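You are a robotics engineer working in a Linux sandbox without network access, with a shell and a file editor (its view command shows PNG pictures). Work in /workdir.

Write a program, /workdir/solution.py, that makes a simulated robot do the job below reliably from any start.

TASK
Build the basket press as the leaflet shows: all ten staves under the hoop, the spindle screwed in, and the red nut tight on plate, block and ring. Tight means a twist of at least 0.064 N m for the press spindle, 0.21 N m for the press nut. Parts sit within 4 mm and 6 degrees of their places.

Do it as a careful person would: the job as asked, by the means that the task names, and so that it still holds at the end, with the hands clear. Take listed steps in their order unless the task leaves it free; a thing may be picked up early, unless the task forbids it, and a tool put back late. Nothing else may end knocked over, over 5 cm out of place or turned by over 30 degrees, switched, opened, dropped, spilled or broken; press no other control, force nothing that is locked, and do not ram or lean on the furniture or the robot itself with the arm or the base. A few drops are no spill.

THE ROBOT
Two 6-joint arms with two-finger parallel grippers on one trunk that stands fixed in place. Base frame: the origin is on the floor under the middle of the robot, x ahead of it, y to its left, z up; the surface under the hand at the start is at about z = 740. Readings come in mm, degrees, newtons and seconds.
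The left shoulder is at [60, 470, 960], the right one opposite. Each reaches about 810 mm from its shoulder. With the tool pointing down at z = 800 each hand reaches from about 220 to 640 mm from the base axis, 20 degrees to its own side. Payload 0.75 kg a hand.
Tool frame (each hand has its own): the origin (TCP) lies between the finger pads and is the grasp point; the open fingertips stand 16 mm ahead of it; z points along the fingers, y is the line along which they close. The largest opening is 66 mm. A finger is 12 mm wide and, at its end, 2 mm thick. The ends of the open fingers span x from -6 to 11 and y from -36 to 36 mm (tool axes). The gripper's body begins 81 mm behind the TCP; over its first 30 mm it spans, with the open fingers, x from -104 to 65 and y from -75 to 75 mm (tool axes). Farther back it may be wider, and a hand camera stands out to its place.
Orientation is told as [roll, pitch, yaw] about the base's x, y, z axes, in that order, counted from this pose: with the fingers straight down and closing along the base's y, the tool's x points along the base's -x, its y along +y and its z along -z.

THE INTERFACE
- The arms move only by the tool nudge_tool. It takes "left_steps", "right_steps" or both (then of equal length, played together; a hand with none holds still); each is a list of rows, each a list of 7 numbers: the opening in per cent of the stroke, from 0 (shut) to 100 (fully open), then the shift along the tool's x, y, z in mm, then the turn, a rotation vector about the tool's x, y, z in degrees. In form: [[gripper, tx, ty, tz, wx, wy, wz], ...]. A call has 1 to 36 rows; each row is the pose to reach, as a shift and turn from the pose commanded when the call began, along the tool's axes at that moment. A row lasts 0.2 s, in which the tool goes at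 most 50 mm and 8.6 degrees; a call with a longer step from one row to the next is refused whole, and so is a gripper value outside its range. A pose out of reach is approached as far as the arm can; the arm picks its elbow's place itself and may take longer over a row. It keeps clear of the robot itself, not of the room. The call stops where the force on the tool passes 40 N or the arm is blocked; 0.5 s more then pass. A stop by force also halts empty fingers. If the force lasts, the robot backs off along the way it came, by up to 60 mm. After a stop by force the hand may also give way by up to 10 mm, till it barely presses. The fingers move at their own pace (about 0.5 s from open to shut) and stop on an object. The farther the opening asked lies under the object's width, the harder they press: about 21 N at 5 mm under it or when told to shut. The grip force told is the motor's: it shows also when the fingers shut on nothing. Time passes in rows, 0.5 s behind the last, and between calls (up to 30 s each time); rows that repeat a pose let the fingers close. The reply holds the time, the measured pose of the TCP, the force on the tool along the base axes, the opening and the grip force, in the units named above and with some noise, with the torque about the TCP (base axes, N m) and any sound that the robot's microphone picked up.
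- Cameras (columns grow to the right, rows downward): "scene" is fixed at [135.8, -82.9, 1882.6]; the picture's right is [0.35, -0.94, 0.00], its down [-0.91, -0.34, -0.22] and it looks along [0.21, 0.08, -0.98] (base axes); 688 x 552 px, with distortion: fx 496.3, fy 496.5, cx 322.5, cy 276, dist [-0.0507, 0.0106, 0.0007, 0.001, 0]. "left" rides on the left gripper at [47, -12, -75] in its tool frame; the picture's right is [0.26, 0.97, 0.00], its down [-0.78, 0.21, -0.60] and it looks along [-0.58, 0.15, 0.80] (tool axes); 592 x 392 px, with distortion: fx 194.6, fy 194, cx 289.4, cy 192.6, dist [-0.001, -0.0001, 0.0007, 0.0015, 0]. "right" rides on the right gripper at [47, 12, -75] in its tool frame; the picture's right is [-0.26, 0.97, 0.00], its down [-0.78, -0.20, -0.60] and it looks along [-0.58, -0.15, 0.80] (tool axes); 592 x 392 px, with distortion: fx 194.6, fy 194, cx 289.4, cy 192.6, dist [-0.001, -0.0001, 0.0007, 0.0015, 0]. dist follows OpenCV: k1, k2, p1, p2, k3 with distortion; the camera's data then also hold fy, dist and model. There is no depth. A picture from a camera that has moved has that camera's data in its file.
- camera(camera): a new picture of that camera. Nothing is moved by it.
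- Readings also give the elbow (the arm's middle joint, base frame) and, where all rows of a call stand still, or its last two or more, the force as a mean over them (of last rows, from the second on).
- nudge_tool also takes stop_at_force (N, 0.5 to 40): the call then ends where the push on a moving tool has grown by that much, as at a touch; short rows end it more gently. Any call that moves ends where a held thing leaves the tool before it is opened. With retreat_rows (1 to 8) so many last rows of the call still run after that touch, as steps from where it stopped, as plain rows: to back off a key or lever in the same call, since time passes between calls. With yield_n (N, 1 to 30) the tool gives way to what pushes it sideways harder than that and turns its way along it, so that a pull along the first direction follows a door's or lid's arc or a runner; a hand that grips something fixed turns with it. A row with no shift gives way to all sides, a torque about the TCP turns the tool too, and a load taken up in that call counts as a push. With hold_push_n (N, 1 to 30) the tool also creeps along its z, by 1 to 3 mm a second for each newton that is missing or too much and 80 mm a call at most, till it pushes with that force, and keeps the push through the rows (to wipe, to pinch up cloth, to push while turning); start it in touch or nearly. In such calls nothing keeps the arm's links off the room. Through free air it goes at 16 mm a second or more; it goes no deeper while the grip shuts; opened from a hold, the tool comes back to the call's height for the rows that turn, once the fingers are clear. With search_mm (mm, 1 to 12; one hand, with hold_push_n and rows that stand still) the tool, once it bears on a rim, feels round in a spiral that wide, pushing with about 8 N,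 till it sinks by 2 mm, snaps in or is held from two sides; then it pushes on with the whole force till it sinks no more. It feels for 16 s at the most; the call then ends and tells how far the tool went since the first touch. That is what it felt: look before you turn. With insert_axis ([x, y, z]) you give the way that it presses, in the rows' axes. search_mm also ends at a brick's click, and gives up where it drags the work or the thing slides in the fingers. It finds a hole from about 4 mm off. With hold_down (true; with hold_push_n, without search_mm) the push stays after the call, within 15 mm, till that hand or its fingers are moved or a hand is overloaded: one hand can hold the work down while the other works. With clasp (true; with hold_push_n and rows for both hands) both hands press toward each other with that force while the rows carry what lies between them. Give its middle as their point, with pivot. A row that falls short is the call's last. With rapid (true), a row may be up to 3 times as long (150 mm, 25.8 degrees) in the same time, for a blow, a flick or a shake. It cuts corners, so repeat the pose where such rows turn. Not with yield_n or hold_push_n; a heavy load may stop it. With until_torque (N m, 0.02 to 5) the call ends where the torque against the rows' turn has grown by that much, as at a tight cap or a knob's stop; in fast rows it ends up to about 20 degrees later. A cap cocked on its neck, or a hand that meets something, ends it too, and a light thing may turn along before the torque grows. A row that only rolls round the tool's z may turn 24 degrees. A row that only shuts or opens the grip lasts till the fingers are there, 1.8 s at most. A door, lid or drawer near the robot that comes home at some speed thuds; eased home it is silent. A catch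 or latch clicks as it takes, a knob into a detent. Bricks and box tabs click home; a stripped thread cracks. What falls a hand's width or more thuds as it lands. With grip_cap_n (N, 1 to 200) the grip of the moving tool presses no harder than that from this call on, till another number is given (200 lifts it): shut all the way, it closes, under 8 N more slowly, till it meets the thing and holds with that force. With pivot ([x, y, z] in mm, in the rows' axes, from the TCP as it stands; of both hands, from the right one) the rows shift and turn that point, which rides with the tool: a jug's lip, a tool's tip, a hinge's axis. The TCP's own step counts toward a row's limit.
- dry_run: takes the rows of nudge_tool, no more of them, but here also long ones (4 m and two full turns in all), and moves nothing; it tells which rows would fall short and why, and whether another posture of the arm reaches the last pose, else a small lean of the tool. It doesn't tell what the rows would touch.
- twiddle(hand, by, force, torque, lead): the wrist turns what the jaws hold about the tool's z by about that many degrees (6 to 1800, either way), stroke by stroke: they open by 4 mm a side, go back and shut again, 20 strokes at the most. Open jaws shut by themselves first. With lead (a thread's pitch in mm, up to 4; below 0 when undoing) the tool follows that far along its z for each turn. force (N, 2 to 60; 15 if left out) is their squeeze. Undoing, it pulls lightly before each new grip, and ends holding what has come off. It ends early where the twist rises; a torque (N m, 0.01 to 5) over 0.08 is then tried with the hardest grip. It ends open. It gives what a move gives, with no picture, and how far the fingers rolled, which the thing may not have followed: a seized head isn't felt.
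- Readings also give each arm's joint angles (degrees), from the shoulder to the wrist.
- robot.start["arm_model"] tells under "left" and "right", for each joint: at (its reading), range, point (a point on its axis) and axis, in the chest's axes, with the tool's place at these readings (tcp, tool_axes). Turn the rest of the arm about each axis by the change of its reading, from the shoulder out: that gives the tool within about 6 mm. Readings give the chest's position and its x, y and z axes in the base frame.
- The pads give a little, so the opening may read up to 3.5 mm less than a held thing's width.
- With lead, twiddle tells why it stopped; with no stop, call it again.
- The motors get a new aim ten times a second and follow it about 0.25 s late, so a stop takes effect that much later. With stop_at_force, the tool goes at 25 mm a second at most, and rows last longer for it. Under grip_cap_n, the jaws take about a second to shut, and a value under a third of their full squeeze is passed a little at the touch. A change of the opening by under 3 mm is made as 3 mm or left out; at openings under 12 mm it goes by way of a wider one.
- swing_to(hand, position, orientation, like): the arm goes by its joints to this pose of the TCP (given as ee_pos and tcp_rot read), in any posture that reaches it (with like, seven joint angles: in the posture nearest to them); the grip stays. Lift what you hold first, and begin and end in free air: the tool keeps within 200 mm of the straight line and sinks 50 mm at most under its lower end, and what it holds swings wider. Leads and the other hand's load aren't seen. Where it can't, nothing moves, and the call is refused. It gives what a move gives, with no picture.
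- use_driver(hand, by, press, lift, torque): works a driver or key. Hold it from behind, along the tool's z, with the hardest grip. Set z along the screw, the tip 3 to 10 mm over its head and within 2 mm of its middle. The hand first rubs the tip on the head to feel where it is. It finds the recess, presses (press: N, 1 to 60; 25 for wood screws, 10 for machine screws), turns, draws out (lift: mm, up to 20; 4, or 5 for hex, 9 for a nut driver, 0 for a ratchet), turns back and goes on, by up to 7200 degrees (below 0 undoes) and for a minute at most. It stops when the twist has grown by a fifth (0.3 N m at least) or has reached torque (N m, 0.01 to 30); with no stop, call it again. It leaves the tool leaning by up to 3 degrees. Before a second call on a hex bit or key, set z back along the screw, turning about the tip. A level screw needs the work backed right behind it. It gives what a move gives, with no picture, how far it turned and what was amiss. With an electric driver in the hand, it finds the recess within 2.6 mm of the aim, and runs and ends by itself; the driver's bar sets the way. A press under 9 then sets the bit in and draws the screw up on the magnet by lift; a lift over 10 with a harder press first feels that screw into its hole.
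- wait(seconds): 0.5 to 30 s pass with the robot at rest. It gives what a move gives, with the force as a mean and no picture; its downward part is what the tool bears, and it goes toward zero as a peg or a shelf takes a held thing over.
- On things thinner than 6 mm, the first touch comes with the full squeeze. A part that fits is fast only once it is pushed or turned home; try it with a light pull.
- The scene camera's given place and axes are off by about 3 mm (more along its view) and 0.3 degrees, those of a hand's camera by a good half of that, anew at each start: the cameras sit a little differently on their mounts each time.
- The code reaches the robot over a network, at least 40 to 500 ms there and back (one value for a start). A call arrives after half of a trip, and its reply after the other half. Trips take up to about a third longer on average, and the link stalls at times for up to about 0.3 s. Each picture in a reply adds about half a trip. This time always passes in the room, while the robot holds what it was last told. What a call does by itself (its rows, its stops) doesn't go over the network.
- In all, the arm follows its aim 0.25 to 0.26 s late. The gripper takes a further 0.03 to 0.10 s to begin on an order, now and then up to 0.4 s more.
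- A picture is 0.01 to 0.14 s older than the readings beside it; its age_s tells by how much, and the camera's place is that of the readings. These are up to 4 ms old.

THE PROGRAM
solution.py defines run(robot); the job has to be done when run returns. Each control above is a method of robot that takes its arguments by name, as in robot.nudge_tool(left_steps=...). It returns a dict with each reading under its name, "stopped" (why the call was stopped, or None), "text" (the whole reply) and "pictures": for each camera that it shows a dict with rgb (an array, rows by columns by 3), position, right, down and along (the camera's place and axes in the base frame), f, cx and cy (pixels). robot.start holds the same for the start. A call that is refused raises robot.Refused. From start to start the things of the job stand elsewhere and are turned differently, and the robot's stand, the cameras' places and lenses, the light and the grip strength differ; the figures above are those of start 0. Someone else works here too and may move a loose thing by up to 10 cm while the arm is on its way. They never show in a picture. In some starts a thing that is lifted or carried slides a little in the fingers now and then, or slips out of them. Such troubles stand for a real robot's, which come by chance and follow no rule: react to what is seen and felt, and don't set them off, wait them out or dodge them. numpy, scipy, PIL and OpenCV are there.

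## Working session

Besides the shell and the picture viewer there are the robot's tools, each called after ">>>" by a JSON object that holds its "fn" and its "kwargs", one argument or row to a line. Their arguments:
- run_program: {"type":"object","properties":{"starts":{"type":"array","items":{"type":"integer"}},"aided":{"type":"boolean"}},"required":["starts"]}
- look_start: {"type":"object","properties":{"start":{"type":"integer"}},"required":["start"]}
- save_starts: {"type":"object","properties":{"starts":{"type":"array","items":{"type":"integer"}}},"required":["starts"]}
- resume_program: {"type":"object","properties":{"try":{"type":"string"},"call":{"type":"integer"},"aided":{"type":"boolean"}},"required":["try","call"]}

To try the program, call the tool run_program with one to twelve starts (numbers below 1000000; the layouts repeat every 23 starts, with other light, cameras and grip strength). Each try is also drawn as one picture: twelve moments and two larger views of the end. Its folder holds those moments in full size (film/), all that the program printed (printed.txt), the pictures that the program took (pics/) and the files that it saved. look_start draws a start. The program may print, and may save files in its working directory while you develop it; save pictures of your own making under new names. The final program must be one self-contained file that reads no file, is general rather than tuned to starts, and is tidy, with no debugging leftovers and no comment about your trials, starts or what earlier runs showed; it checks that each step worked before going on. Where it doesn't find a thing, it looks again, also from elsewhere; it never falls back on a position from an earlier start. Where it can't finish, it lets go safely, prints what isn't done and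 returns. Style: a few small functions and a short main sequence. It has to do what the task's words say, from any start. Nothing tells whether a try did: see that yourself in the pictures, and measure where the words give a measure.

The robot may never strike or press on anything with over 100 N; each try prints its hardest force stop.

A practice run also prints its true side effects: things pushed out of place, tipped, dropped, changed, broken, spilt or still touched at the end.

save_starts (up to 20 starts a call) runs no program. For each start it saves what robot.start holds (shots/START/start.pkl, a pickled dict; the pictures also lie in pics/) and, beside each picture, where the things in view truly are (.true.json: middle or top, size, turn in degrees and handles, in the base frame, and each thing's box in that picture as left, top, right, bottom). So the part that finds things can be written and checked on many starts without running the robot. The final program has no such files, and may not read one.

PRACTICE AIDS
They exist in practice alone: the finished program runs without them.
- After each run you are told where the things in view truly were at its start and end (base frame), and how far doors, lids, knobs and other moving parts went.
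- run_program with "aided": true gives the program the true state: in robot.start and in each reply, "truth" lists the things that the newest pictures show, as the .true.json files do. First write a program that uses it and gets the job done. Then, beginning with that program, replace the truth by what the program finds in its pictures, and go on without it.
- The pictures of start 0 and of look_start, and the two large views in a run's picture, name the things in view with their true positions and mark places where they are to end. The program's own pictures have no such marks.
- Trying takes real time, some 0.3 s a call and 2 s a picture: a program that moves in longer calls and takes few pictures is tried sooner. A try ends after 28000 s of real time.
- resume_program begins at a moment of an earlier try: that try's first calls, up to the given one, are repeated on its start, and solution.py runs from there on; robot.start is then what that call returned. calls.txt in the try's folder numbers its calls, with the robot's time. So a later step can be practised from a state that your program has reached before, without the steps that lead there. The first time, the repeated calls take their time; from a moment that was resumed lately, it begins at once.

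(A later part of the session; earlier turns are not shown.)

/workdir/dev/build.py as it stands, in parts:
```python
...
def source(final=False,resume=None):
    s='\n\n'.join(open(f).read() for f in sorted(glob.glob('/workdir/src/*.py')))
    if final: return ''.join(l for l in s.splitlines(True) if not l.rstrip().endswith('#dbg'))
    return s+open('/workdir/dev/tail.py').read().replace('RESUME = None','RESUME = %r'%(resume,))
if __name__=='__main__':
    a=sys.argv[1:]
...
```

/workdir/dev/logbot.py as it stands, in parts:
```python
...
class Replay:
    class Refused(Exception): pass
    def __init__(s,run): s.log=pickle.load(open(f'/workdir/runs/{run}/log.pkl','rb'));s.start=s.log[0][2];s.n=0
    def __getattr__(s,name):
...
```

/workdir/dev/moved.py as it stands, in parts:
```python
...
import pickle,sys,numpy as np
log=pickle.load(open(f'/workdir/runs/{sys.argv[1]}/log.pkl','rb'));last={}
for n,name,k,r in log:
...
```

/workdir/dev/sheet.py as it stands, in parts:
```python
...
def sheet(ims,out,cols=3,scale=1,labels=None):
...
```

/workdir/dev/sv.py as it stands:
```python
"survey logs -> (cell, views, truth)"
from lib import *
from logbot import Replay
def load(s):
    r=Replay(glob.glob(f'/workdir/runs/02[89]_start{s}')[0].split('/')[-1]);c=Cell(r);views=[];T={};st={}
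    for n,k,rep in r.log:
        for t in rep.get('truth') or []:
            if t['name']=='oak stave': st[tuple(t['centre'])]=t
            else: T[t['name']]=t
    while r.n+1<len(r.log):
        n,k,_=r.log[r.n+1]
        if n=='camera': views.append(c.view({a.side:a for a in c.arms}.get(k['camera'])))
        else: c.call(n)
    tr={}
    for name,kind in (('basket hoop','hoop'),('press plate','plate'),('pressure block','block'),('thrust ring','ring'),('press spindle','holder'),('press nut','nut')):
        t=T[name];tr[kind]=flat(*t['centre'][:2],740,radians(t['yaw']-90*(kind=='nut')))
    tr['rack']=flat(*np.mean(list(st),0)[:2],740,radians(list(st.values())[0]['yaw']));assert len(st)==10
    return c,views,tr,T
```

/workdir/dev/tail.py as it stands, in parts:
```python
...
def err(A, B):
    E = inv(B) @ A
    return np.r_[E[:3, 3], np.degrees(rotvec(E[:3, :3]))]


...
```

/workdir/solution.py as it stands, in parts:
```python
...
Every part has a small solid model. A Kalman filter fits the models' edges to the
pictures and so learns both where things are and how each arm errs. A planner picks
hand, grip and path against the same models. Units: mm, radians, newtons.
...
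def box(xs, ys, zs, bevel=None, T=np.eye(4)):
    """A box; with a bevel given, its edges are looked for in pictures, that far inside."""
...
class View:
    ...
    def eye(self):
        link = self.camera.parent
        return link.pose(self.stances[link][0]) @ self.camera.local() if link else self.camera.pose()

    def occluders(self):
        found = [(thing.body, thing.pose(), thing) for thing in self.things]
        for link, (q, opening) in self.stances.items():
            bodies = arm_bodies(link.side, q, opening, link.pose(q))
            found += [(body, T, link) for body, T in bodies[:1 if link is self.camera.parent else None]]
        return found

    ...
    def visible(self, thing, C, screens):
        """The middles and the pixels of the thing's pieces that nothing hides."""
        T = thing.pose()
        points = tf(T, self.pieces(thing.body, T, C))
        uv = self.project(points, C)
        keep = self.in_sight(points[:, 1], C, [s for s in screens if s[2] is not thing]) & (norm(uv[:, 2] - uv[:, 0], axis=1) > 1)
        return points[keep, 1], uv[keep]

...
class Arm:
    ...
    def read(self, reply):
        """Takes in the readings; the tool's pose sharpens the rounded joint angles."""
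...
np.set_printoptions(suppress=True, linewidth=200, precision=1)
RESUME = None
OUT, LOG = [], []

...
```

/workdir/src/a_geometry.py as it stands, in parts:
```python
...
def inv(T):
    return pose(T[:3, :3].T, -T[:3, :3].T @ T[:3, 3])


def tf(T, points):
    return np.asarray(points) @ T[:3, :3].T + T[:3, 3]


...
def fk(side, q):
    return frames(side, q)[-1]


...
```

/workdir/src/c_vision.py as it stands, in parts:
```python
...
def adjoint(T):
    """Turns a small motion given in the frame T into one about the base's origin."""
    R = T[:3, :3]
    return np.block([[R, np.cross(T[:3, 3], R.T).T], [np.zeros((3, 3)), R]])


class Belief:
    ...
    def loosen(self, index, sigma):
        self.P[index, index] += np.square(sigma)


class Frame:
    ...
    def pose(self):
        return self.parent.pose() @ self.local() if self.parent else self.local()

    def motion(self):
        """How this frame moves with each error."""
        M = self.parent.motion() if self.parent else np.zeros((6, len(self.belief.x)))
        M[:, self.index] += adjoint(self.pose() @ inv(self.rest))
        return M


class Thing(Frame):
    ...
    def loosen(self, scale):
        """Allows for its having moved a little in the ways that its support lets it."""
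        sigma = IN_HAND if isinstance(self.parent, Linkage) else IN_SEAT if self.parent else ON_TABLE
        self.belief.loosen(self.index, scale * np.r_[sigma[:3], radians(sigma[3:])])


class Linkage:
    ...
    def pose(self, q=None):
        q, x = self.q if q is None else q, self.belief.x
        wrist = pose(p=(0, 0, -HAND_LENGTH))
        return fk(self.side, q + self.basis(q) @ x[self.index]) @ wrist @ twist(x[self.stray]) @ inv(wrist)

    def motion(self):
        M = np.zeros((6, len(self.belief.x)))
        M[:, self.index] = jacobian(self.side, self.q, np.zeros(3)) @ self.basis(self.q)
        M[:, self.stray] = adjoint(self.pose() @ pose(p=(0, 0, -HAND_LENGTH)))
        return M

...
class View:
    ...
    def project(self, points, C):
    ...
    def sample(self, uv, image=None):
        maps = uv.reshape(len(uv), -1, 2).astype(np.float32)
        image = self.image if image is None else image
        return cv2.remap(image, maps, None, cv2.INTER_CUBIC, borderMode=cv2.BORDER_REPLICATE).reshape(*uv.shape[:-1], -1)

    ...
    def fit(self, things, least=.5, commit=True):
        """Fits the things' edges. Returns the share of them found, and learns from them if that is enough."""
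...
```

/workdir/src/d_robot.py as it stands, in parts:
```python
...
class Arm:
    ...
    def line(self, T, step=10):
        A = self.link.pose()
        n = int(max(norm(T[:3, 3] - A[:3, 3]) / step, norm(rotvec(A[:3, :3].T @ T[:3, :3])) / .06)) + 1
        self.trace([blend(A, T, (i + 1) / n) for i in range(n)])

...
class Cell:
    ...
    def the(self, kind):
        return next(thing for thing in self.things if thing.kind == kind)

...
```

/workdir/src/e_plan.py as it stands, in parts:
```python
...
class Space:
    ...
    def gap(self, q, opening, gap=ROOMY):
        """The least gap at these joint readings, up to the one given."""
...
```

```bash
cd /workdir && cat dev/t14.py dev/lib.py dev/sheet.py; ls runs/030_start0 runs/030_start0/pics | head -90 | tr '\n' ' '
```

```text
from sv import *
def overlay(v,things,size=200,scale=4,bare=False):
    C=v.eye();L=[]
    for t in things:
        T=t.pose();P=tf(T,v.pieces(t.body,T,C,5));L+=list(v.project(P,C))
    c=np.array(L)[:,1];c=(c.min(0)+c.max(0))/2;h,w=v.image.shape[:2]
    x0=int(np.clip(c[0]-size/2,0,w-size));y0=int(np.clip(c[1]-size/2,0,h-size))
    return paint(v.picture['rgb'],[] if bare else [((0,255,0),L)],scale,(x0,y0,x0+size,y0+size),.8)
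if __name__=='__main__':
  ims=[]
  for s,kind,k,size in ((13,'holder',6,100),(3,'holder',6,100),(3,'rack',2,200),(21,'rack',3,200),(15,'rack',2,200),(17,'rack',3,200)):
    c,views=pickle.load(open(f'/tmp/sv{s}.pkl','rb'));th=[t for t in c.things if t.kind==kind]
    views[k].fit(th+[t for t in c.things if t.parent is th[0]],.3)
    ims+=[overlay(views[k],th,size,480//size if size<200 else 2.4,b) for b in (1,0)]
  sheet(ims,'view/a.png',4)
import glob,sys,pickle,json
for f in sorted(glob.glob('/workdir/src/*.py')): exec(compile(open(f).read(),f,'exec'),globals())
exec(compile(open('/workdir/dev/tail.py').read(),'/workdir/dev/tail.py','exec'),globals())
np.set_printoptions(suppress=True,linewidth=200,precision=2)
from sheet import sheet
def paint(rgb,polys,scale=3,box=None,gamma=.7,dots=None):
    im=((rgb/255.)**gamma*255).astype(np.uint8);x0,y0,x1,y1=box or (0,0,im.shape[1],im.shape[0])
    im=cv2.resize(im[y0:y1,x0:x1],None,fx=scale,fy=scale,interpolation=cv2.INTER_CUBIC)
    f=lambda uv:(((np.clip(uv,-3000,3000)-[x0,y0]+.5)*scale-.5)*16).astype(np.int32)
    for c,ls in polys:
        for uv in ls: cv2.polylines(im,[f(uv)],False,c,1,cv2.LINE_AA,4)
    for c,ps in dots or []:
        for p in f(np.array(ps).reshape(-1,2)): cv2.circle(im,(int(p[0]),int(p[1])),14,c,-1,cv2.LINE_AA,4)
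    return im
import sys,glob,numpy as np,cv2
from PIL import Image
def sheet(ims,out,cols=3,scale=1,labels=None):
    ims=[np.ascontiguousarray(i) for i in ims]
    if scale!=1: ims=[cv2.resize(i,None,fx=scale,fy=scale,interpolation=cv2.INTER_CUBIC if scale>1 else cv2.INTER_AREA) for i in ims]
    H=max(i.shape[0] for i in ims);W=max(i.shape[1] for i in ims);rows=-(-len(ims)//cols)
    S=np.zeros((rows*H,cols*W,3),np.uint8)
    for k,i in enumerate(ims):
        i=i.copy()
        if labels: cv2.putText(i,str(labels[k]),(4,16),0,.55,(0,255,0),2)
        S[k//cols*H:k//cols*H+i.shape[0],k%cols*W:k%cols*W+i.shape[1]]=i
    Image.fromarray(S).save(out)
if __name__=='__main__':
    fs=sys.argv[3:]
    sheet([np.array(Image.open(f).convert('RGB')) for f in fs],'view/a.png',int(sys.argv[1]),float(sys.argv[2]),[f.split('/')[-1][:-4] for f in fs])
runs/030_start0: calls.txt ck0000.pkl ck0029.pkl ck0074.pkl ck0107.pkl ck0142.pkl ck0178.pkl ck0206.pkl ck0313.pkl ck0349.pkl ck0383.pkl film film.png log.pkl o.txt pics printed.txt solution.py start.pkl  runs/030_start0/pics: 000_left.json 000_left.png 000_right.json 000_right.png 000_scene.json 000_scene.png 003_scene.json 003_scene.png 005_left.json 005_left.png 007_left.json 007_left.png 010_left.json 010_left.png 012_left.json 012_left.png 018_right.json 018_right.png 020_right.json 020_right.png 023_right.json 023_right.png 025_right.json 025_right.png 031_left.json 031_left.png 035_right.json 035_right.png 040_left.json 040_left.png 043_left.json 043_left.png 051_left.json 051_left.png 056_left.json 056_left.png 059_left.json 059_left.png 065_left.json 065_left.png 069_left.json 069_left.png 085_left.json 085_left.png 089_left.json 089_left.png 094_left.json 094_left.png 096_left.json 096_left.png 103_left.json 103_left.png 107_left.json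 107_left.png 109_left.json 109_left.png 113_left.json 113_left.png 124_left.json 124_left.png 127_left.json 127_left.png 133_left.json 133_left.png 135_left.json 135_left.png 145_left.json 145_left.png 
```

```bash
cd /workdir && cat > dev/replay.py <<'EOF'
"""Replays a logged try offline. replay(run, ck, stop) -> module namespace, cell; hooks: on_fit(ns,cell,views,things,share)"""
import sys,os,glob,pickle,re,numpy as np,cv2
from PIL import Image
sys.path.insert(0,'/workdir/dev')
from sheet import sheet
class Stop(BaseException): pass
class Refused(Exception): pass
def load_log(run):
    log=pickle.load(open(f'/workdir/runs/{run}/log.pkl','rb'))
    pngs=[f for f in sorted(glob.glob(f'/workdir/runs/{run}/pics/*.png'),key=lambda f:int(os.path.basename(f).split('_')[0])) if not os.path.basename(f).startswith('000')]
    cams=[e for e in log if e[1]=='camera']
    files=dict(zip([e[0] for e in cams][::-1],pngs[::-1]))
    return log,files
class Replay:
    Refused=Refused
    def __init__(s,run,ck,stop):
        s.log,s.files=load_log(run);s.stop=stop
        s.start=pickle.load(open(f'/workdir/runs/{run}/start.pkl','rb'))
        s.i=next(i for i,e in enumerate(s.log) if e[0]>ck or 'refused' in e[3] and e[0]==ck)
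    def __getattr__(s,name):
        if name=='adopt': raise AttributeError
        def call(**k):
            if s.i>=len(s.log): raise Stop
            n,nm,kw,r=s.log[s.i]
            if n>s.stop: raise Stop
            if nm!=name: print('DIVERGED at',n,nm,name);raise Stop
            s.i+=1
            if 'refused' in r: raise Refused(r['refused'])
            r=dict(r)
            if name=='camera': r['pictures']={c:{**p,'rgb':np.array(Image.open(s.files[n]).convert('RGB'))} for c,p in r['pictures'].items()}
            return r
        return call
def replay(run,ck,stop,on_fit=None,current=False,patch=None):
    os.makedirs('/tmp/replay',exist_ok=True);os.chdir('/tmp/replay')
    if current:
        import build;src=build.source()
    else: src=open(f'/workdir/runs/{run}/solution.py').read()
    src=re.sub(r'\nRESUME = .*','\nRESUME = %r'%((run,ck),) if ck else '\nRESUME = None',src)
    if not os.path.exists(f'/workdir/runs/{run}/ck%04d.pkl'%ck): print('no checkpoint')
    ns={'__name__':'prog'};exec(compile(src,'solution.py','exec'),ns);box=[]
    res=ns['resumed']
    def resumed(c,u):
        c,u=res(c,u);box.append(c);return c,u
    ns['resumed']=resumed;ns['mark']=lambda *a:''
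    if on_fit:
        refit=ns['refit']
        def hooked(views,things,*a,**k):
            share=refit(views,things,*a,**k);on_fit(ns,box[0],views,things,share);return share
        ns['refit']=hooked
    if patch: patch(ns)
    ns['Log'].save=lambda s:None
    try: ns['run'](Replay(run,ck,stop))
    except Stop: pass
    os.chdir('/workdir')
    return ns,box[0]
def paint(rgb,polys,scale=3,box=None,gamma=.7,dots=None):
    im=((rgb/255.)**gamma*255).astype(np.uint8);x0,y0,x1,y1=box or (0,0,im.shape[1],im.shape[0])
    im=cv2.resize(im[y0:y1,x0:x1],None,fx=scale,fy=scale,interpolation=cv2.INTER_CUBIC)
    f=lambda uv:(((np.clip(uv,-3000,3000)-[x0,y0]+.5)*scale-.5)*16).astype(np.int32)
    for c,ls in polys:
        for uv in ls: cv2.polylines(im,[f(uv)],False,c,1,cv2.LINE_AA,4)
    return im
def overlay(v,things,size=None,out=520,bare=False):
    C=v.eye();L=[];sc=v.occluders()
    for t in things: L+=list(v.visible(t,C,sc)[1])
    h,w=v.image.shape[:2]
    c=np.array(L)[:,1] if L else np.array([[0,0],[w,h]]);size=int(min(size or (c.max(0)-c.min(0)).max()+40,h));c=(c.min(0)+c.max(0))/2
    x0=int(np.clip(c[0]-size/2,0,w-size));y0=int(np.clip(c[1]-size/2,0,h-size))
    return paint(v.picture['rgb'],[] if bare else [((0,255,0),L)],out/size,(x0,y0,x0+size,y0+size),.8)
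if __name__=='__main__':
    "replay.py RUN kind|all calls... : overlays after the fits"
    run,kind,calls=sys.argv[1],sys.argv[2],[int(a) for a in sys.argv[3:]]
    ck=max(int(f[-8:-4]) for f in glob.glob(f'/workdir/runs/{run}/ck*.pkl') if int(f[-8:-4])<min(calls))
    ims={}
    def on_fit(ns,cell,views,things,share):
        for v in views:
            if v.tag[1] in calls and kind in ('all',things[0].kind):
                ims[v.tag[1]]=overlay(v,cell.things if kind=='all' else things,out=int(os.environ.get('OUT',520)))
    replay(run,ck,max(calls)+1,on_fit)
    sheet(list(ims.values()),'/workdir/view/a.png',min(3,len(ims)),labels=list(ims))
EOF
export OMP_NUM_THREADS=1 OPENBLAS_NUM_THREADS=1; time python3 dev/replay.py 030_start0 rack 78 112 114 147 183 185; grep "fit rack" /tmp/replay/o.txt
```

```text
DIVERGED at 78 camera swing_toTraceback (most recent call last):
  File "/workdir/dev/replay.py", line 80, in <module>
    sheet(list(ims.values()),'/workdir/view/a.png',min(3,len(ims)),labels=list(ims))
    ~~~~~^^^^^^^^^^^^^^^^^^^^^^^^^^^^^^^^^^^^^^^^^^^^^^^^^^^^^^^^^^^^^^^^^^^^^^^^^^^
  File "/workdir/dev/sheet.py", line 6, in sheet
    H=max(i.shape[0] for i in ims);W=max(i.shape[1] for i in ims);rows=-(-len(ims)//cols)
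ValueError: max() iterable argument is empty

real	0m5.283s
user	0m4.991s
sys	0m0.109s
```

```bash
cd /workdir && sed -i 's/    ck=max(int(f\[-8:-4\])/    ck=int(os.environ.get("CK",-1));ck=ck if ck>=0 else max(int(f[-8:-4])/' dev/replay.py && export OMP_NUM_THREADS=1 OPENBLAS_NUM_THREADS=1; time CK=29 python3 dev/replay.py 030_start0 rack 78 112 114 147 183 185; grep "fit rack" /tmp/replay/o.txt
```

```text
  33     fit rack 10 0.79 0 ['l33:0.80/433']
  35     fit rack 10 0.76 0 ['l35:0.77/436']
  78     fit rack 9 0.70 5 ['l78:0.70/458']
  80     fit rack 9 0.75 0 ['l80:0.76/443']
 112     fit rack 8 0.50 5 ['l112:0.54/274']
 114     fit rack 8 0.55 5 ['l114:0.57/370']
 147     fit rack 7 0.60 5 ['l147:0.61/440']
 149     fit rack 7 0.58 5 ['l149:0.61/438']
 183     fit rack 6 0.50 5 ['l183:0.54/353']
 185     fit rack 6 0.54 5 ['l185:0.54/377']
real	0m24.881s
user	0m24.649s
sys	0m0.224s
```

View /workdir/view/a.png

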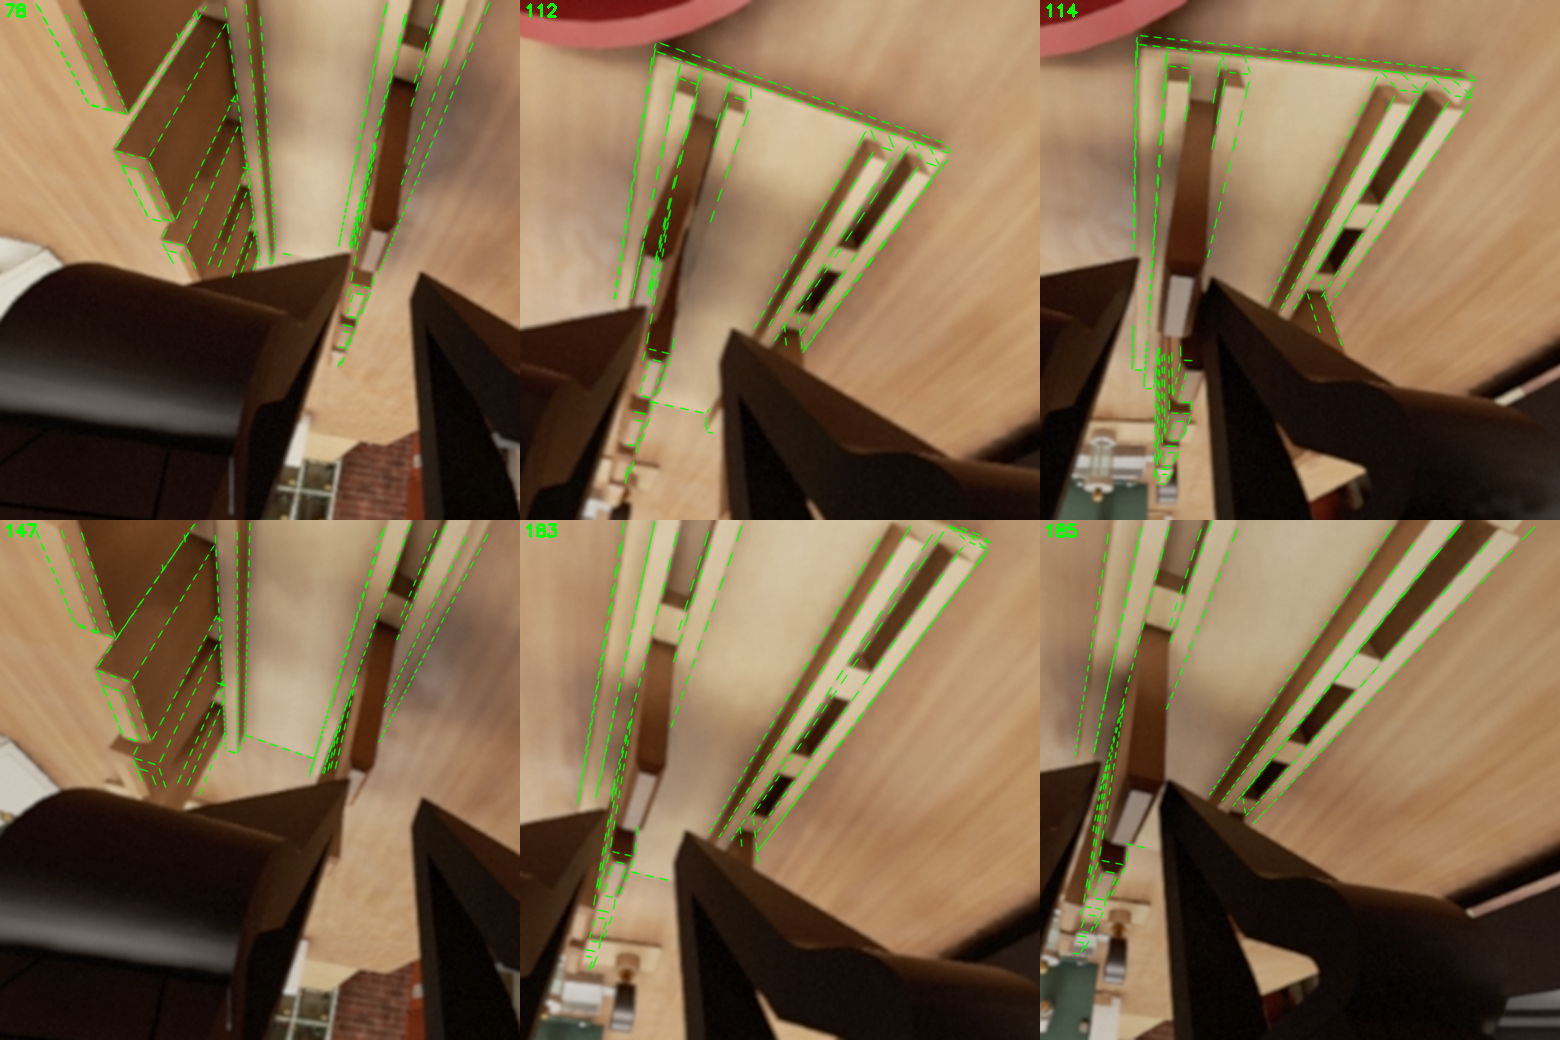

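```bash
cd /workdir && cat > dev/moves.py <<'EOF'
"moves.py RUN [first last]: when the true things moved"
import sys,pickle,numpy as np
log=pickle.load(open(f'/workdir/runs/{sys.argv[1]}/log.pkl','rb'));a,b=map(int,sys.argv[2:4]) if len(sys.argv)>2 else (0,9999)
last=None
for n,name,k,r in log:
    t=r.get('truth')
    if not t or not a<=n<=b: continue
    s=[(x['name'],tuple(np.round(x['centre']).astype(int).tolist()),round(x['yaw'])) for x in t]
    if last is not None:
        new=[x for x in s if all(x[0]!=y[0] or np.linalg.norm(np.subtract(x[1],y[1]))>1.5 for y in last)]
        if new: print(n,name,' '.join('%s%s/%d'%(x[0].split()[-1],x[1],x[2]) for x in new).replace(', ',','))
        last=[y for y in last if all(x[0]!=y[0] or np.linalg.norm(np.subtract(x[1],y[1]))>25 for x in s)]+s
    else: last=s
EOF
python3 dev/moves.py 030_start0 76 125; sed -n 76,125p runs/030_start0/calls.txt | cut -c1-150 | head -5; python3 - <<'EOF'
import pickle,numpy as np
log=pickle.load(open('/workdir/runs/030_start0/log.pkl','rb'))
for n,name,k,r in log:
    if 79<=n<=90 or 107<=n<=123: print(n,name,len(k.get('left_steps',[])),r.get('time'),r.get('left_ee_pos'),r.get('left_tcp_rot'),r.get('left_contact_force'),r.get('left_gripper_width'))
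EOF
```

```text
83 nudge_tool stave(403,213,828)/-91
84 nudge_tool stave(403,216,826)/-91
85 nudge_tool stave(403,199,857)/-91
87 swing_to stave(594,89,988)/126 stave(486,172,800)/-91
88 swing_to stave(586,92,869)/126
90 nudge_tool stave(590,72,858)/126
92 nudge_tool stave(591,70,857)/126
97 nudge_tool stave(590,69,855)/126
98 nudge_tool stave(591,69,857)/126
99 nudge_tool stave(593,68,853)/126
100 nudge_tool stave(590,69,847)/126
101 nudge_tool stave(591,68,843)/126
102 nudge_tool stave(591,69,837)/126
103 nudge_tool stave(591,69,832)/126
118 nudge_tool stave(412,341,800)/-91 stave(407,299,800)/-91 stave(406,257,800)/-91 stave(491,340,800)/-91 stave(487,298,800)/-91 stave(486,256,800)/-91 stave(485,214,800)/-91 stave(488,171,800)/-92
119 nudge_tool stave(418,350,800)/-97 stave(421,308,800)/-97 stave(412,266,800)/-97 stave(505,340,800)/-97 stave(500,298,800)/-97 stave(491,257,800)/-97 stave(484,174,826)/-99
120 nudge_tool stave(484,170,829)/-99
121 nudge_tool stave(487,173,828)/-99
122 nudge_tool stave(488,162,862)/-99
124 swing_to stave(490,161,1046)/-101
125 swing_to stave(520,95,1081)/-160
76 136.7 s swing_to
77 138.6 s swing_to
78 138.8 s camera
79 141.6 s nudge_tool
80 141.8 s camera
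79 nudge_tool 5 141.6 [400.9, 208.1, 846.7] [-1.4, -28.4, 89.4] [0.7, -0.3, 1.3] 20.0
80 camera 0 None None None None None
81 nudge_tool 3 143.4 [400.8, 209.8, 843.3] [-1.9, -28.5, 89.7] [0.0, -0.6, 0.1] 20.0
82 nudge_tool 3 145.0 [400.9, 209.9, 843.1] [-2.0, -28.5, 89.7] [1.0, -0.9, 5.0] 9.0
83 nudge_tool 11 148.0 [401.5, 207.6, 871.4] [-1.0, -29.7, 89.5] [-0.5, 0.1, -2.0] 9.0
84 nudge_tool 2 149.1 [401.2, 210.6, 869.8] [-0.9, -29.6, 89.4] [3.6, -3.3, -1.8] 9.0
85 nudge_tool 3 150.6 [401.3, 193.5, 899.9] [-0.7, -29.5, 89.1] [-2.9, 3.2, -0.3] 9.0
86 camera 0 None None None None None
87 swing_to 0 154.9 [585.0, 91.8, 1037.2] [6.6, -42.5, -56.9] [-4.8, 3.5, -1.5] 9.0
88 swing_to 0 156.0 [584.7, 89.9, 918.6] [1.1, -32.5, -54.0] [0.6, 0.3, 0.3] 9.0
89 camera 0 None None None None None
90 nudge_tool 3 157.9 [588.3, 69.3, 908.0] [1.4, -32.2, -53.7] [-5.7, 4.0, -0.3] 9.0
107 camera 0 None None None None None
108 nudge_tool 3 179.5 [587.2, 65.1, 930.8] [1.5, -32.3, -53.7] [1.9, -1.6, -1.7] 20.0
109 swing_to 0 181.1 [560.8, 81.9, 1165.2] [12.2, -51.5, -61.2] [5.4, -3.8, 2.3] 20.0
110 swing_to 0 184.0 [474.1, 157.5, 1073.6] [-16.4, -4.7, 92.7] [1.4, -0.5, 1.1] 20.0
111 swing_to 0 185.3 [479.0, 151.5, 893.4] [-1.6, -18.5, 89.8] [-2.4, 2.8, -0.9] 20.0
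112 camera 0 None None None None None
113 nudge_tool 5 188.1 [492.2, 167.8, 852.6] [3.1, -17.3, 79.0] [0.0, 0.2, 0.7] 20.0
114 camera 0 None None None None None
115 nudge_tool 3 190.3 [489.9, 167.2, 847.9] [3.4, -17.4, 78.7] [1.5, -2.7, 1.1] 20.0
116 nudge_tool 2 191.5 [491.3, 169.8, 847.1] [3.4, -17.4, 78.9] [1.2, -1.4, 0.4] 20.0
117 nudge_tool 2 192.6 [491.2, 168.1, 845.5] [3.4, -17.3, 78.7] [-4.7, 3.6, -0.1] 20.0
118 nudge_tool 3 194.2 [490.3, 167.1, 845.3] [3.3, -17.3, 79.6] [-3.2, 2.7, 1.2] 10.3
119 nudge_tool 11 197.2 [488.8, 169.2, 871.1] [5.1, -17.9, 78.4] [1.7, -1.4, -2.6] 9.0
120 nudge_tool 3 198.5 [488.3, 165.2, 874.1] [4.5, -17.7, 78.5] [-1.0, 1.2, -0.9] 9.0
121 nudge_tool 2 199.7 [491.3, 168.1, 873.1] [4.4, -17.6, 78.7] [3.9, -3.4, -0.5] 9.0
122 nudge_tool 3 201.2 [492.2, 156.8, 906.9] [4.4, -17.7, 78.6] [-5.3, 5.1, -0.7] 9.0
123 camera 0 None None None None None
```

```bash
cd /workdir && cat > dev/u1.py <<'EOF'
from replay import *
import copy
def grab(run,ck,call,index=0):
    "state just before the index-th refit on the picture of that call"
    got=[];seen=[]
    def patch(ns):
        refit=ns['refit']
        def hooked(views,things):
            if views and views[-1].tag[1]==call:
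                seen.append(1)
                if len(seen)>index: got.append((views,things));raise Stop
            return refit(views,things)
        ns['refit']=hooked
    ns,cell=replay(run,ck,call+1,patch=patch)
    return ns,cell,*got[0]
if __name__=='__main__':
    ns,cell,views,things=grab('030_start0',29,112);globals().update({k:v for k,v in ns.items() if k[0]!='_'})
    b=cell.belief;x,P=b.x.copy(),b.P.copy();v=views[0];ims=[overlay(v,cell.things,300)];arm=cell.arms[0]
    print(np.degrees(arm.q));T0=arm.link.pose();R0=things[0].pose()
    M=np.linalg.inv(adjoint(T0))@(arm.link.motion()-things[0].motion());s=np.sqrt(np.diag(M@P@M.T));print('sigma',s[:3],np.degrees(s[3:]))
    for what,scale in (('r',0),('r',2),('r',5),('l',1),('l',2),('l',4)):
        b.x,b.P=x.copy(),P.copy()
        if what=='r': things[0].loosen(scale)
        else: b.loosen(arm.link.stray,scale*3*arm.link.STRAY)
        sh=v.fit(things,0);print(what,scale,sh,v.last.count,v.last.surprise,err(arm.link.pose(),T0),err(things[0].pose(),R0))
        ims.append(overlay(v,cell.things,300))
    sheet(ims[:6],'view/a.png',3)
EOF
export OMP_NUM_THREADS=1 OPENBLAS_NUM_THREADS=1; python3 dev/u1.py
```

```text
[ -42.6   48.7   47.2   14.6   95.4 -132.1]
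sigma [1.2 1.2 0.7] [0.3 0.3 0.3]
r 0 0.5054151624548736 140 1.3089932052167916 [-0.3  0.7 -0.5 -0.1 -0.1 -0.2] [ 0.  0. -0.  0. -0.  0.]
r 2 0.5364963503649635 147 0.8562297731631243 [-0.4  0.2 -0.3 -0.  -0.1 -0. ] [ 0.3 -1.2 -0.1  0.  -0.  -0.3]
r 5 0.5401459854014599 148 0.7695380991628392 [-0.4  0.1 -0.2 -0.  -0.1 -0. ] [ 0.4 -1.3 -0.2  0.  -0.1 -0.2]
l 1 0.5263157894736842 140 1.6982147213577214 [-0.7  0.9 -1.9  0.1  0.1 -0.2] [-0. -0. -0.  0. -0.  0.]
l 2 0.5076335877862596 133 2.331058809268598 [ 3.5 -0.8 -6.  -0.   0.   0.3] [ 0.1  0.2 -0.   0.   0.   0. ]
l 4 0.5613382899628253 151 1.7185590159823307 [-2.5  2.5 -5.   1.2  0.8 -0.1] [-0. -0. -0.  0. -0. -0.]
```

View /workdir/view/a.png

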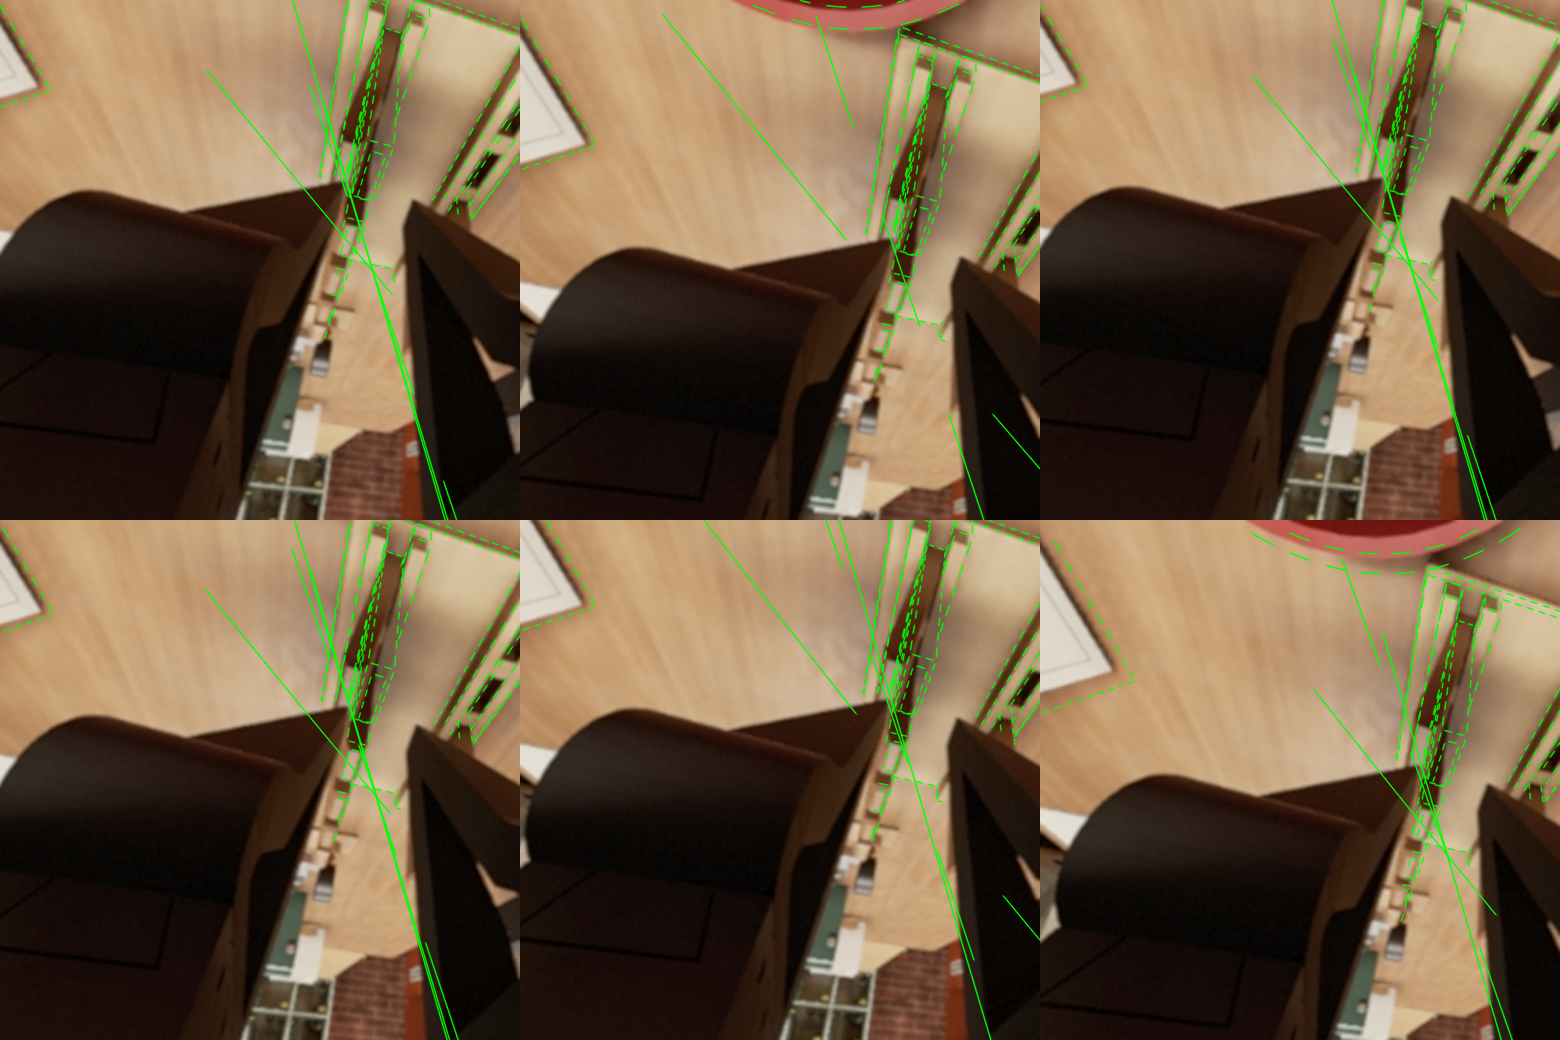

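```bash
cd /workdir && cat > dev/u2.py <<'EOF'
from u1 import *
ims=[]
for run,ck,call in (('030_start0',29,35),('030_start0',29,114),('030_start0',29,80)):
    ns,cell,views,things=grab(run,ck,call,1);globals().update({k:v for k,v in ns.items() if k[0]!='_'})
    v=views[0];rack=cell.the('rack');C=v.eye();T=rack.pose()
    for z in (28,10):
        X,Y=np.meshgrid(np.arange(-125,125,.33),np.arange(-75,75,.33))
        im=v.sample(v.project(tf(T,np.dstack([X,Y,0*X+z]).reshape(-1,3)).reshape(*X.shape,3),C),v.picture['rgb']).copy()
        for x in range(-120,121,10): cv2.line(im,(int((x+125)/.33),0),(int((x+125)/.33),12 if x%50 else 25),(0,255,0))
        for x in (-112,-105,105,112): im[::6,int((x+125)/.33)]=(0,255,255)
        for y in (-65,-54,-46,-34,-26,26,34,46,54,65): im[int((y+75)/.33),::6]=(0,255,255)
        ims.append(im)
sheet(ims,'view/a.png',2)
EOF
export OMP_NUM_THREADS=1 OPENBLAS_NUM_THREADS=1; python3 dev/u2.py
```

```text
(no output)
```

View /workdir/view/a.png

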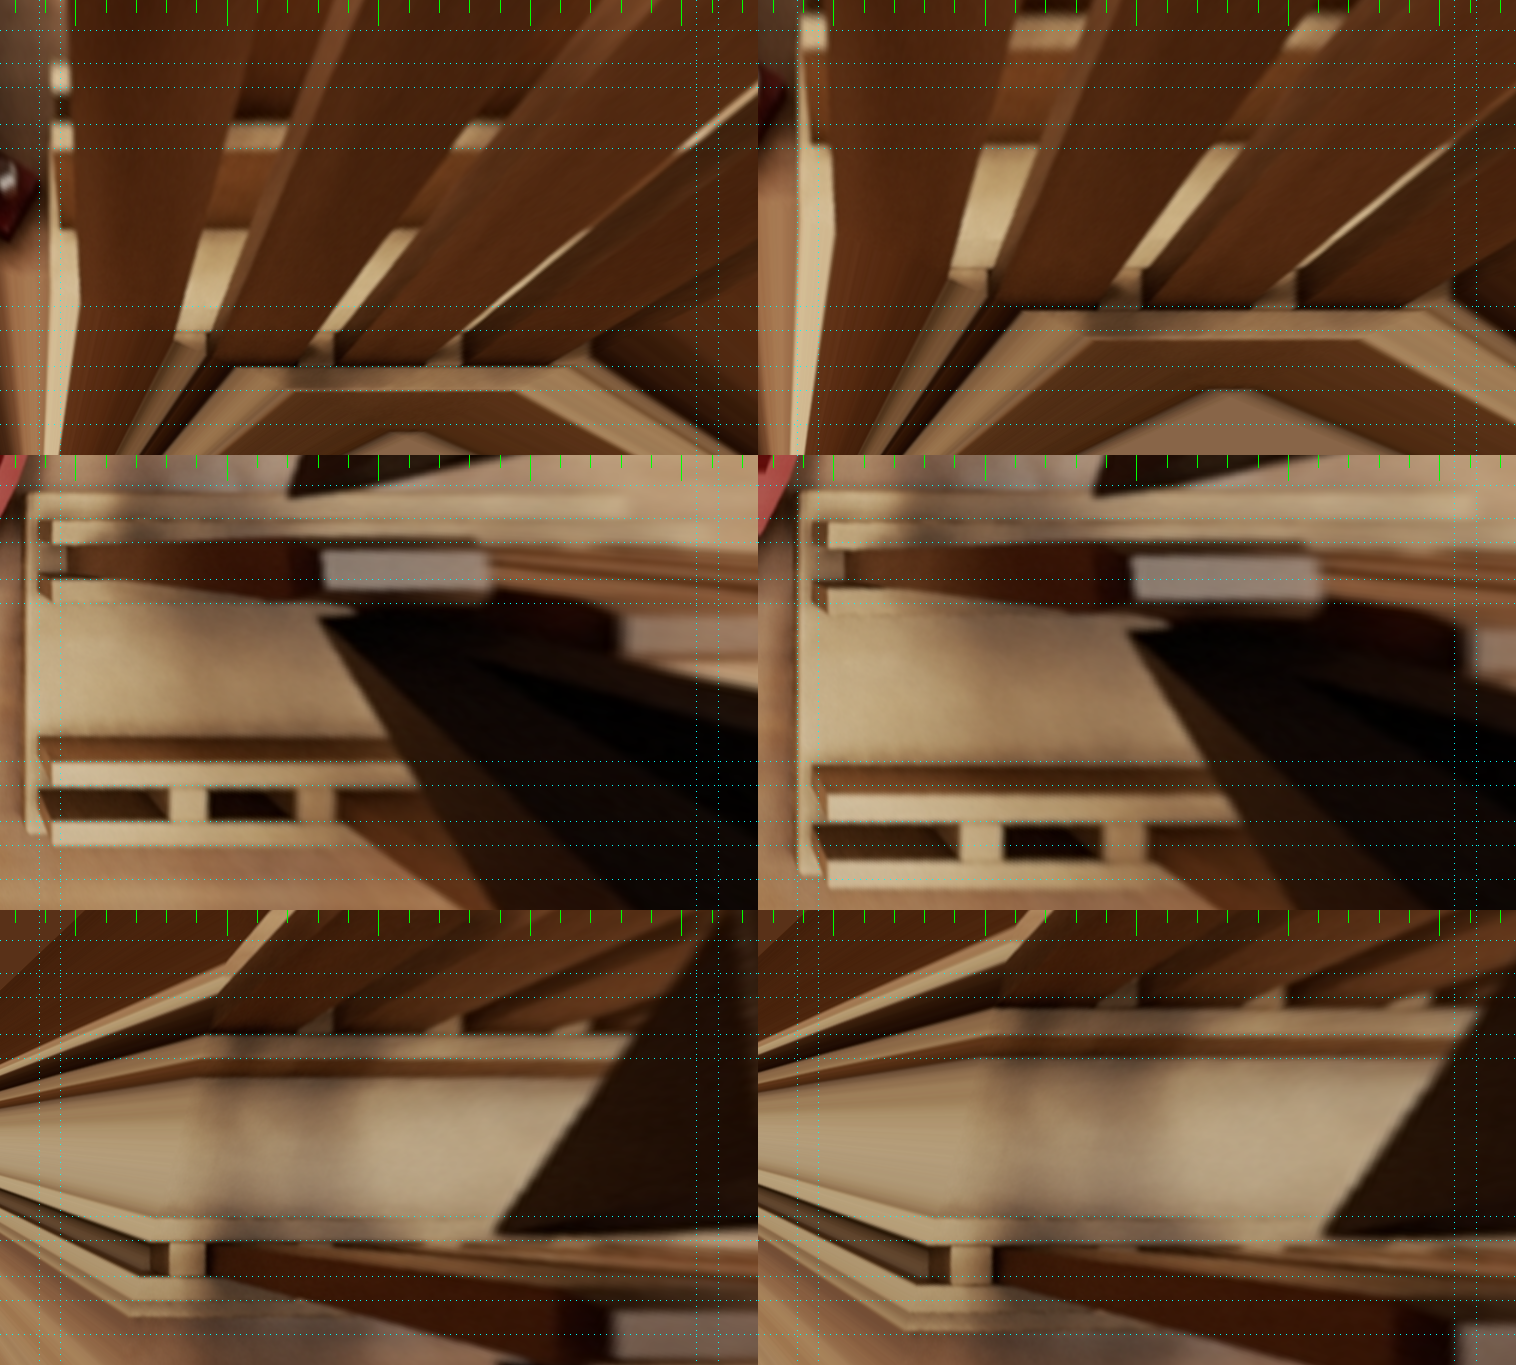

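```bash
cd /workdir && python3 - <<'EOF'
import pickle,numpy as np
np.set_printoptions(suppress=True,precision=0,linewidth=200)
for s in (0,1,8,17):
    log=pickle.load(open(f'/workdir/runs/030_start{s}/log.pkl','rb'));prev=None;ns=0
    for n,name,k,r in log:
        if name=='camera': continue
        if name=='swing_to': ns+=1
        if r.get('stopped') or 'refused' in r:
            h=k.get('hand','left' if 'left_steps' in k else 'right')
            print(s,n,name,h,(r.get('stopped') or r.get('refused'))[:110])
            if name=='swing_to' and 'refused' not in r: print('    from',np.delete(prev[h+'_joint angles'],2),'to',np.delete(k['like'],2),'got',np.delete(r[h+'_joint angles'],2),'tcp',np.array(prev[h+'_ee_pos']),np.array(r[h+'_ee_pos']),'dt %.1f'%(r['time']-prev['time']),np.array(r[h+'_contact_force']))
        if 'refused' not in r: prev=r
    print('swings',ns)
EOF
grep -h TROUBLE runs/030_start*/o.txt | cut -c1-120
```

```text
0 385 swing_to left stopped (left hand): the force on the tool passed its limit at 40 N (the readings are from after the stop); th
    from [ 52.  55.  38. -26.  54.  44.] to [ 53.  32.  37. -26.  54.  43.] got [ 53.  53.  39. -27.  54.  44.] tcp [536. -34. 921.] [536. -33. 940.] dt 1.6 [ 3. -2. -1.]
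0 386 swing_to left stopped (left hand): the force on the tool passed its limit at 40 N (the readings are from after the stop); th
    from [ 53.  53.  39. -27.  54.  44.] to [ 53.  30.  38. -27.  53.  44.] got [ 52.  49.  38. -27.  54.  44.] tcp [536. -33. 940.] [537. -33. 982.] dt 1.5 [-1.  1. -1.]
swings 66
1 170 swing_to left stopped (left hand): the force on the tool passed its limit at 40 N (the readings are from after the stop); th
    from [ 34.  54.  34.   9.  66. -21.] to [ 34.  31.  33.   9.  65. -21.] got [ 34.  51.  34.   9.  66. -21.] tcp [594.  68. 930.] [594.  68. 963.] dt 1.8 [-3.  1. -1.]
swings 57
8 63 swing_to left stopped (left hand): the force on the tool passed its limit at 40 N (the readings are from after the stop); th
    from [ 39.  53.  41.  23.  37. -26.] to [ 39.  31.  41.  24.  37. -26.] got [ 39.  46.  42.  24.  37. -26.] tcp [594. -21. 942.] [ 591.  -18. 1036.] dt 1.6 [-0.  0. -2.]
8 119 swing_to right it found no way there; nothing moved
swings 43
swings 53
 385 TROUBLE the left arm stopped: stopped (left hand): the force on the tool passed its limit at 40 N (the readings are
  57 TROUBLE the stave is not in its place t=95 cpu=50
 170 TROUBLE the left arm stopped: stopped (left hand): the force on the tool passed its limit at 40 N (the readings are
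 263 TROUBLE the stave does not go into its place t=358 cpu=75
 338 TROUBLE the stave does not go into its place t=440 cpu=79
 417 TROUBLE the stave does not go into its place t=526 cpu=86
 484 TROUBLE the stave does not go into its place t=601 cpu=92
 554 TROUBLE the stave does not go into its place t=678 cpu=99
 637 TROUBLE the stave does not go into its place t=776 cpu=110
 307 TROUBLE no free way for the left arm t=398 cpu=65
 307 TROUBLE no free way for the left arm t=398 cpu=67
 307 TROUBLE no free way for the left arm t=398 cpu=69
 307 TROUBLE no free way for the left arm t=398 cpu=71
 307 TROUBLE no free way for the left arm t=398 cpu=73
 307 TROUBLE no free way for the left arm t=398 cpu=75
 307 TROUBLE no free way for the left arm t=398 cpu=76
  63 TROUBLE the left arm stopped: stopped (left hand): the force on the tool passed its limit at 40 N (the readings are
 200 TROUBLE the stave does not go into its place t=311 cpu=74
 273 TROUBLE the stave does not go into its place t=389 cpu=76
 343 TROUBLE the stave does not go into its place t=462 cpu=78
 420 TROUBLE the stave does not go into its place t=543 cpu=80
 494 TROUBLE the stave does not go into its place t=621 cpu=82
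```

```bash
cd /workdir && grep -n "STEP\|plan\|TROUBLE" runs/030_start17/o.txt | cut -c1-100 | head -14; cat > dev/u3.py <<'EOF'
from replay import *
import time
got=[]
def patch(ns):
    route=ns['Space'].route
    def hooked(s,a,b):
        r=route(s,a,b)
        if r is None: got.append((s,a,b));raise Stop
        return r
    ns['Space'].route=hooked
ns,cell=replay('030_start17',int(sys.argv[1]),308,patch=patch);globals().update({k:v for k,v in ns.items() if k[0]!='_'})
s,a,b=got[0];print(np.degrees(a),np.degrees(b),fk('left',a)[:3,3],fk('left',b)[:3,3],s.gap(a,9),s.gap(b,9))
for q in (a,b): print([round(s.gap(q+[0,-d,0,0,0,0],9,60)) for d in np.arange(0,.5,.03)])
t=time.time();print([round(s.gap(q,9,60)) for q in np.linspace(a,b,30)],time.time()-t)
print([(t.kind,t.pose()[:3,3]) for t in cell.things if t.parent is None])
EOF
export OMP_NUM_THREADS=1 OPENBLAS_NUM_THREADS=1; ls runs/030_start17/*.pkl | tr '\n' ' '
```

```text
1:   0 STEP finding the parts t=0 cpu=0
11:  25 STEP the first five staves t=26 cpu=33
13:  25 plan stave L6/w10/t50/z96/d0 to seat t=26 cpu=36
67:  85 plan stave L1/w10/t10/z95/d0 to seat t=125 cpu=40
101: 121 plan stave L1/w10/t10/z95/d0 to seat t=168 cpu=44
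130: 153 plan stave L1/w10/t30/z97/d0 to seat t=207 cpu=47
172: 199 plan stave L2/w10/t20/z104/d0 to seat t=260 cpu=51
202: 235 STEP the other five staves t=307 cpu=54
204: 235 plan stave L13/w28/t40/z109/d9 to seat t=307 cpu=56
233: 266 plan stave L14/w28/t40/z109/d9 to seat t=345 cpu=60
260: 295 plan stave L1/w10/t30/z97/d0 to seat t=380 cpu=62
271: 307 TROUBLE no free way for the left arm t=398 cpu=65
273: 307 TROUBLE no free way for the left arm t=398 cpu=67
275: 307 TROUBLE no free way for the left arm t=398 cpu=69
runs/030_start17/ck0000.pkl runs/030_start17/ck0025.pkl runs/030_start17/ck0085.pkl runs/030_start17/ck0121.pkl runs/030_start17/ck0153.pkl runs/030_start17/ck0199.pkl runs/030_start17/ck0235.pkl runs/030_start17/ck0266.pkl runs/030_start17/ck0295.pkl runs/030_start17/log.pkl runs/030_start17/start.pkl 
```

```bash
cd /workdir && export OMP_NUM_THREADS=1 OPENBLAS_NUM_THREADS=1; python3 dev/u3.py 235; tail -12 /tmp/replay/o.txt | cut -c1-150
```

```text
[ -26.2   42.5   58.5   22.9  102.4 -132.1] [-48.4  45.   53.4  19.2  58.7 -34.4] [510.5 333.1 915.5] [520.3  36.2 911.5] 18.0 16.072868412401704
[48, 49, 49, 49, 50, 51, 53, 54, 55, 57, 59, 60, 60, 60, 60, 60, 60]
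[16, 13, 10, 10, 19, 34, 53, 60, 60, 60, 60, 60, 60, 60, 60, 60, 60]
[48, 45, 43, 41, 39, 37, 35, 34, 33, 28, 22, 15, 8, 4, 2, 1, 4, 0, -5, -5, 0, 5, 8, 10, 10, 10, 11, 12, 14, 16] 0.10661697387695312
[('base', array([550.5,  84.1, 740.5])), ('leaflet', array([708.,  86., 740.])), ('rack', array([569.8, 300.9, 739.5])), ('hoop', array([334.,  22., 740.])), ('plate', array([ 536.9, -107.1,  739.8])), ('nut', array([282., 282., 740.])), ('holder', array([ 592., -274.,  740.])), ('block', array([ 697.8, -229.1,  740. ])), ('ring', array([ 388.8, -216.3,  740. ]))]
 295 plan stave L1/w10/t30/z97/d0 to seat t=380 cpu=9
 296   approach left [  7.8 -23.9  43.2]
 300     fit rack 3 0.65 5 ['l300:0.69/346']
 300     fit stave 1 0.78 0 ['l300:0.84/64']
 302     fit rack 3 0.66 5 ['l302:0.69/314']
 302     fit stave 1 0.83 0 ['l302:0.88/81']
 304   gripped 8.8 miss [ 0.4 -0.3  0.3] [0.1 0.  0.2]
 305   leave left [ 0.  0. 36.]
 307     fit stave 1 0.91 0 ['l307:0.98/60']
 307   in hand [-0.1 -0.  -0.9  0.5 -0.2  0. ] TRUE [508. 333. 865.] yaw -72 tilt 1 (mine [ 7.4 -3.5  0.6])
 307   approach left [-11.7  -1.4   2.1]
 307 END t=398 cpu=13
```

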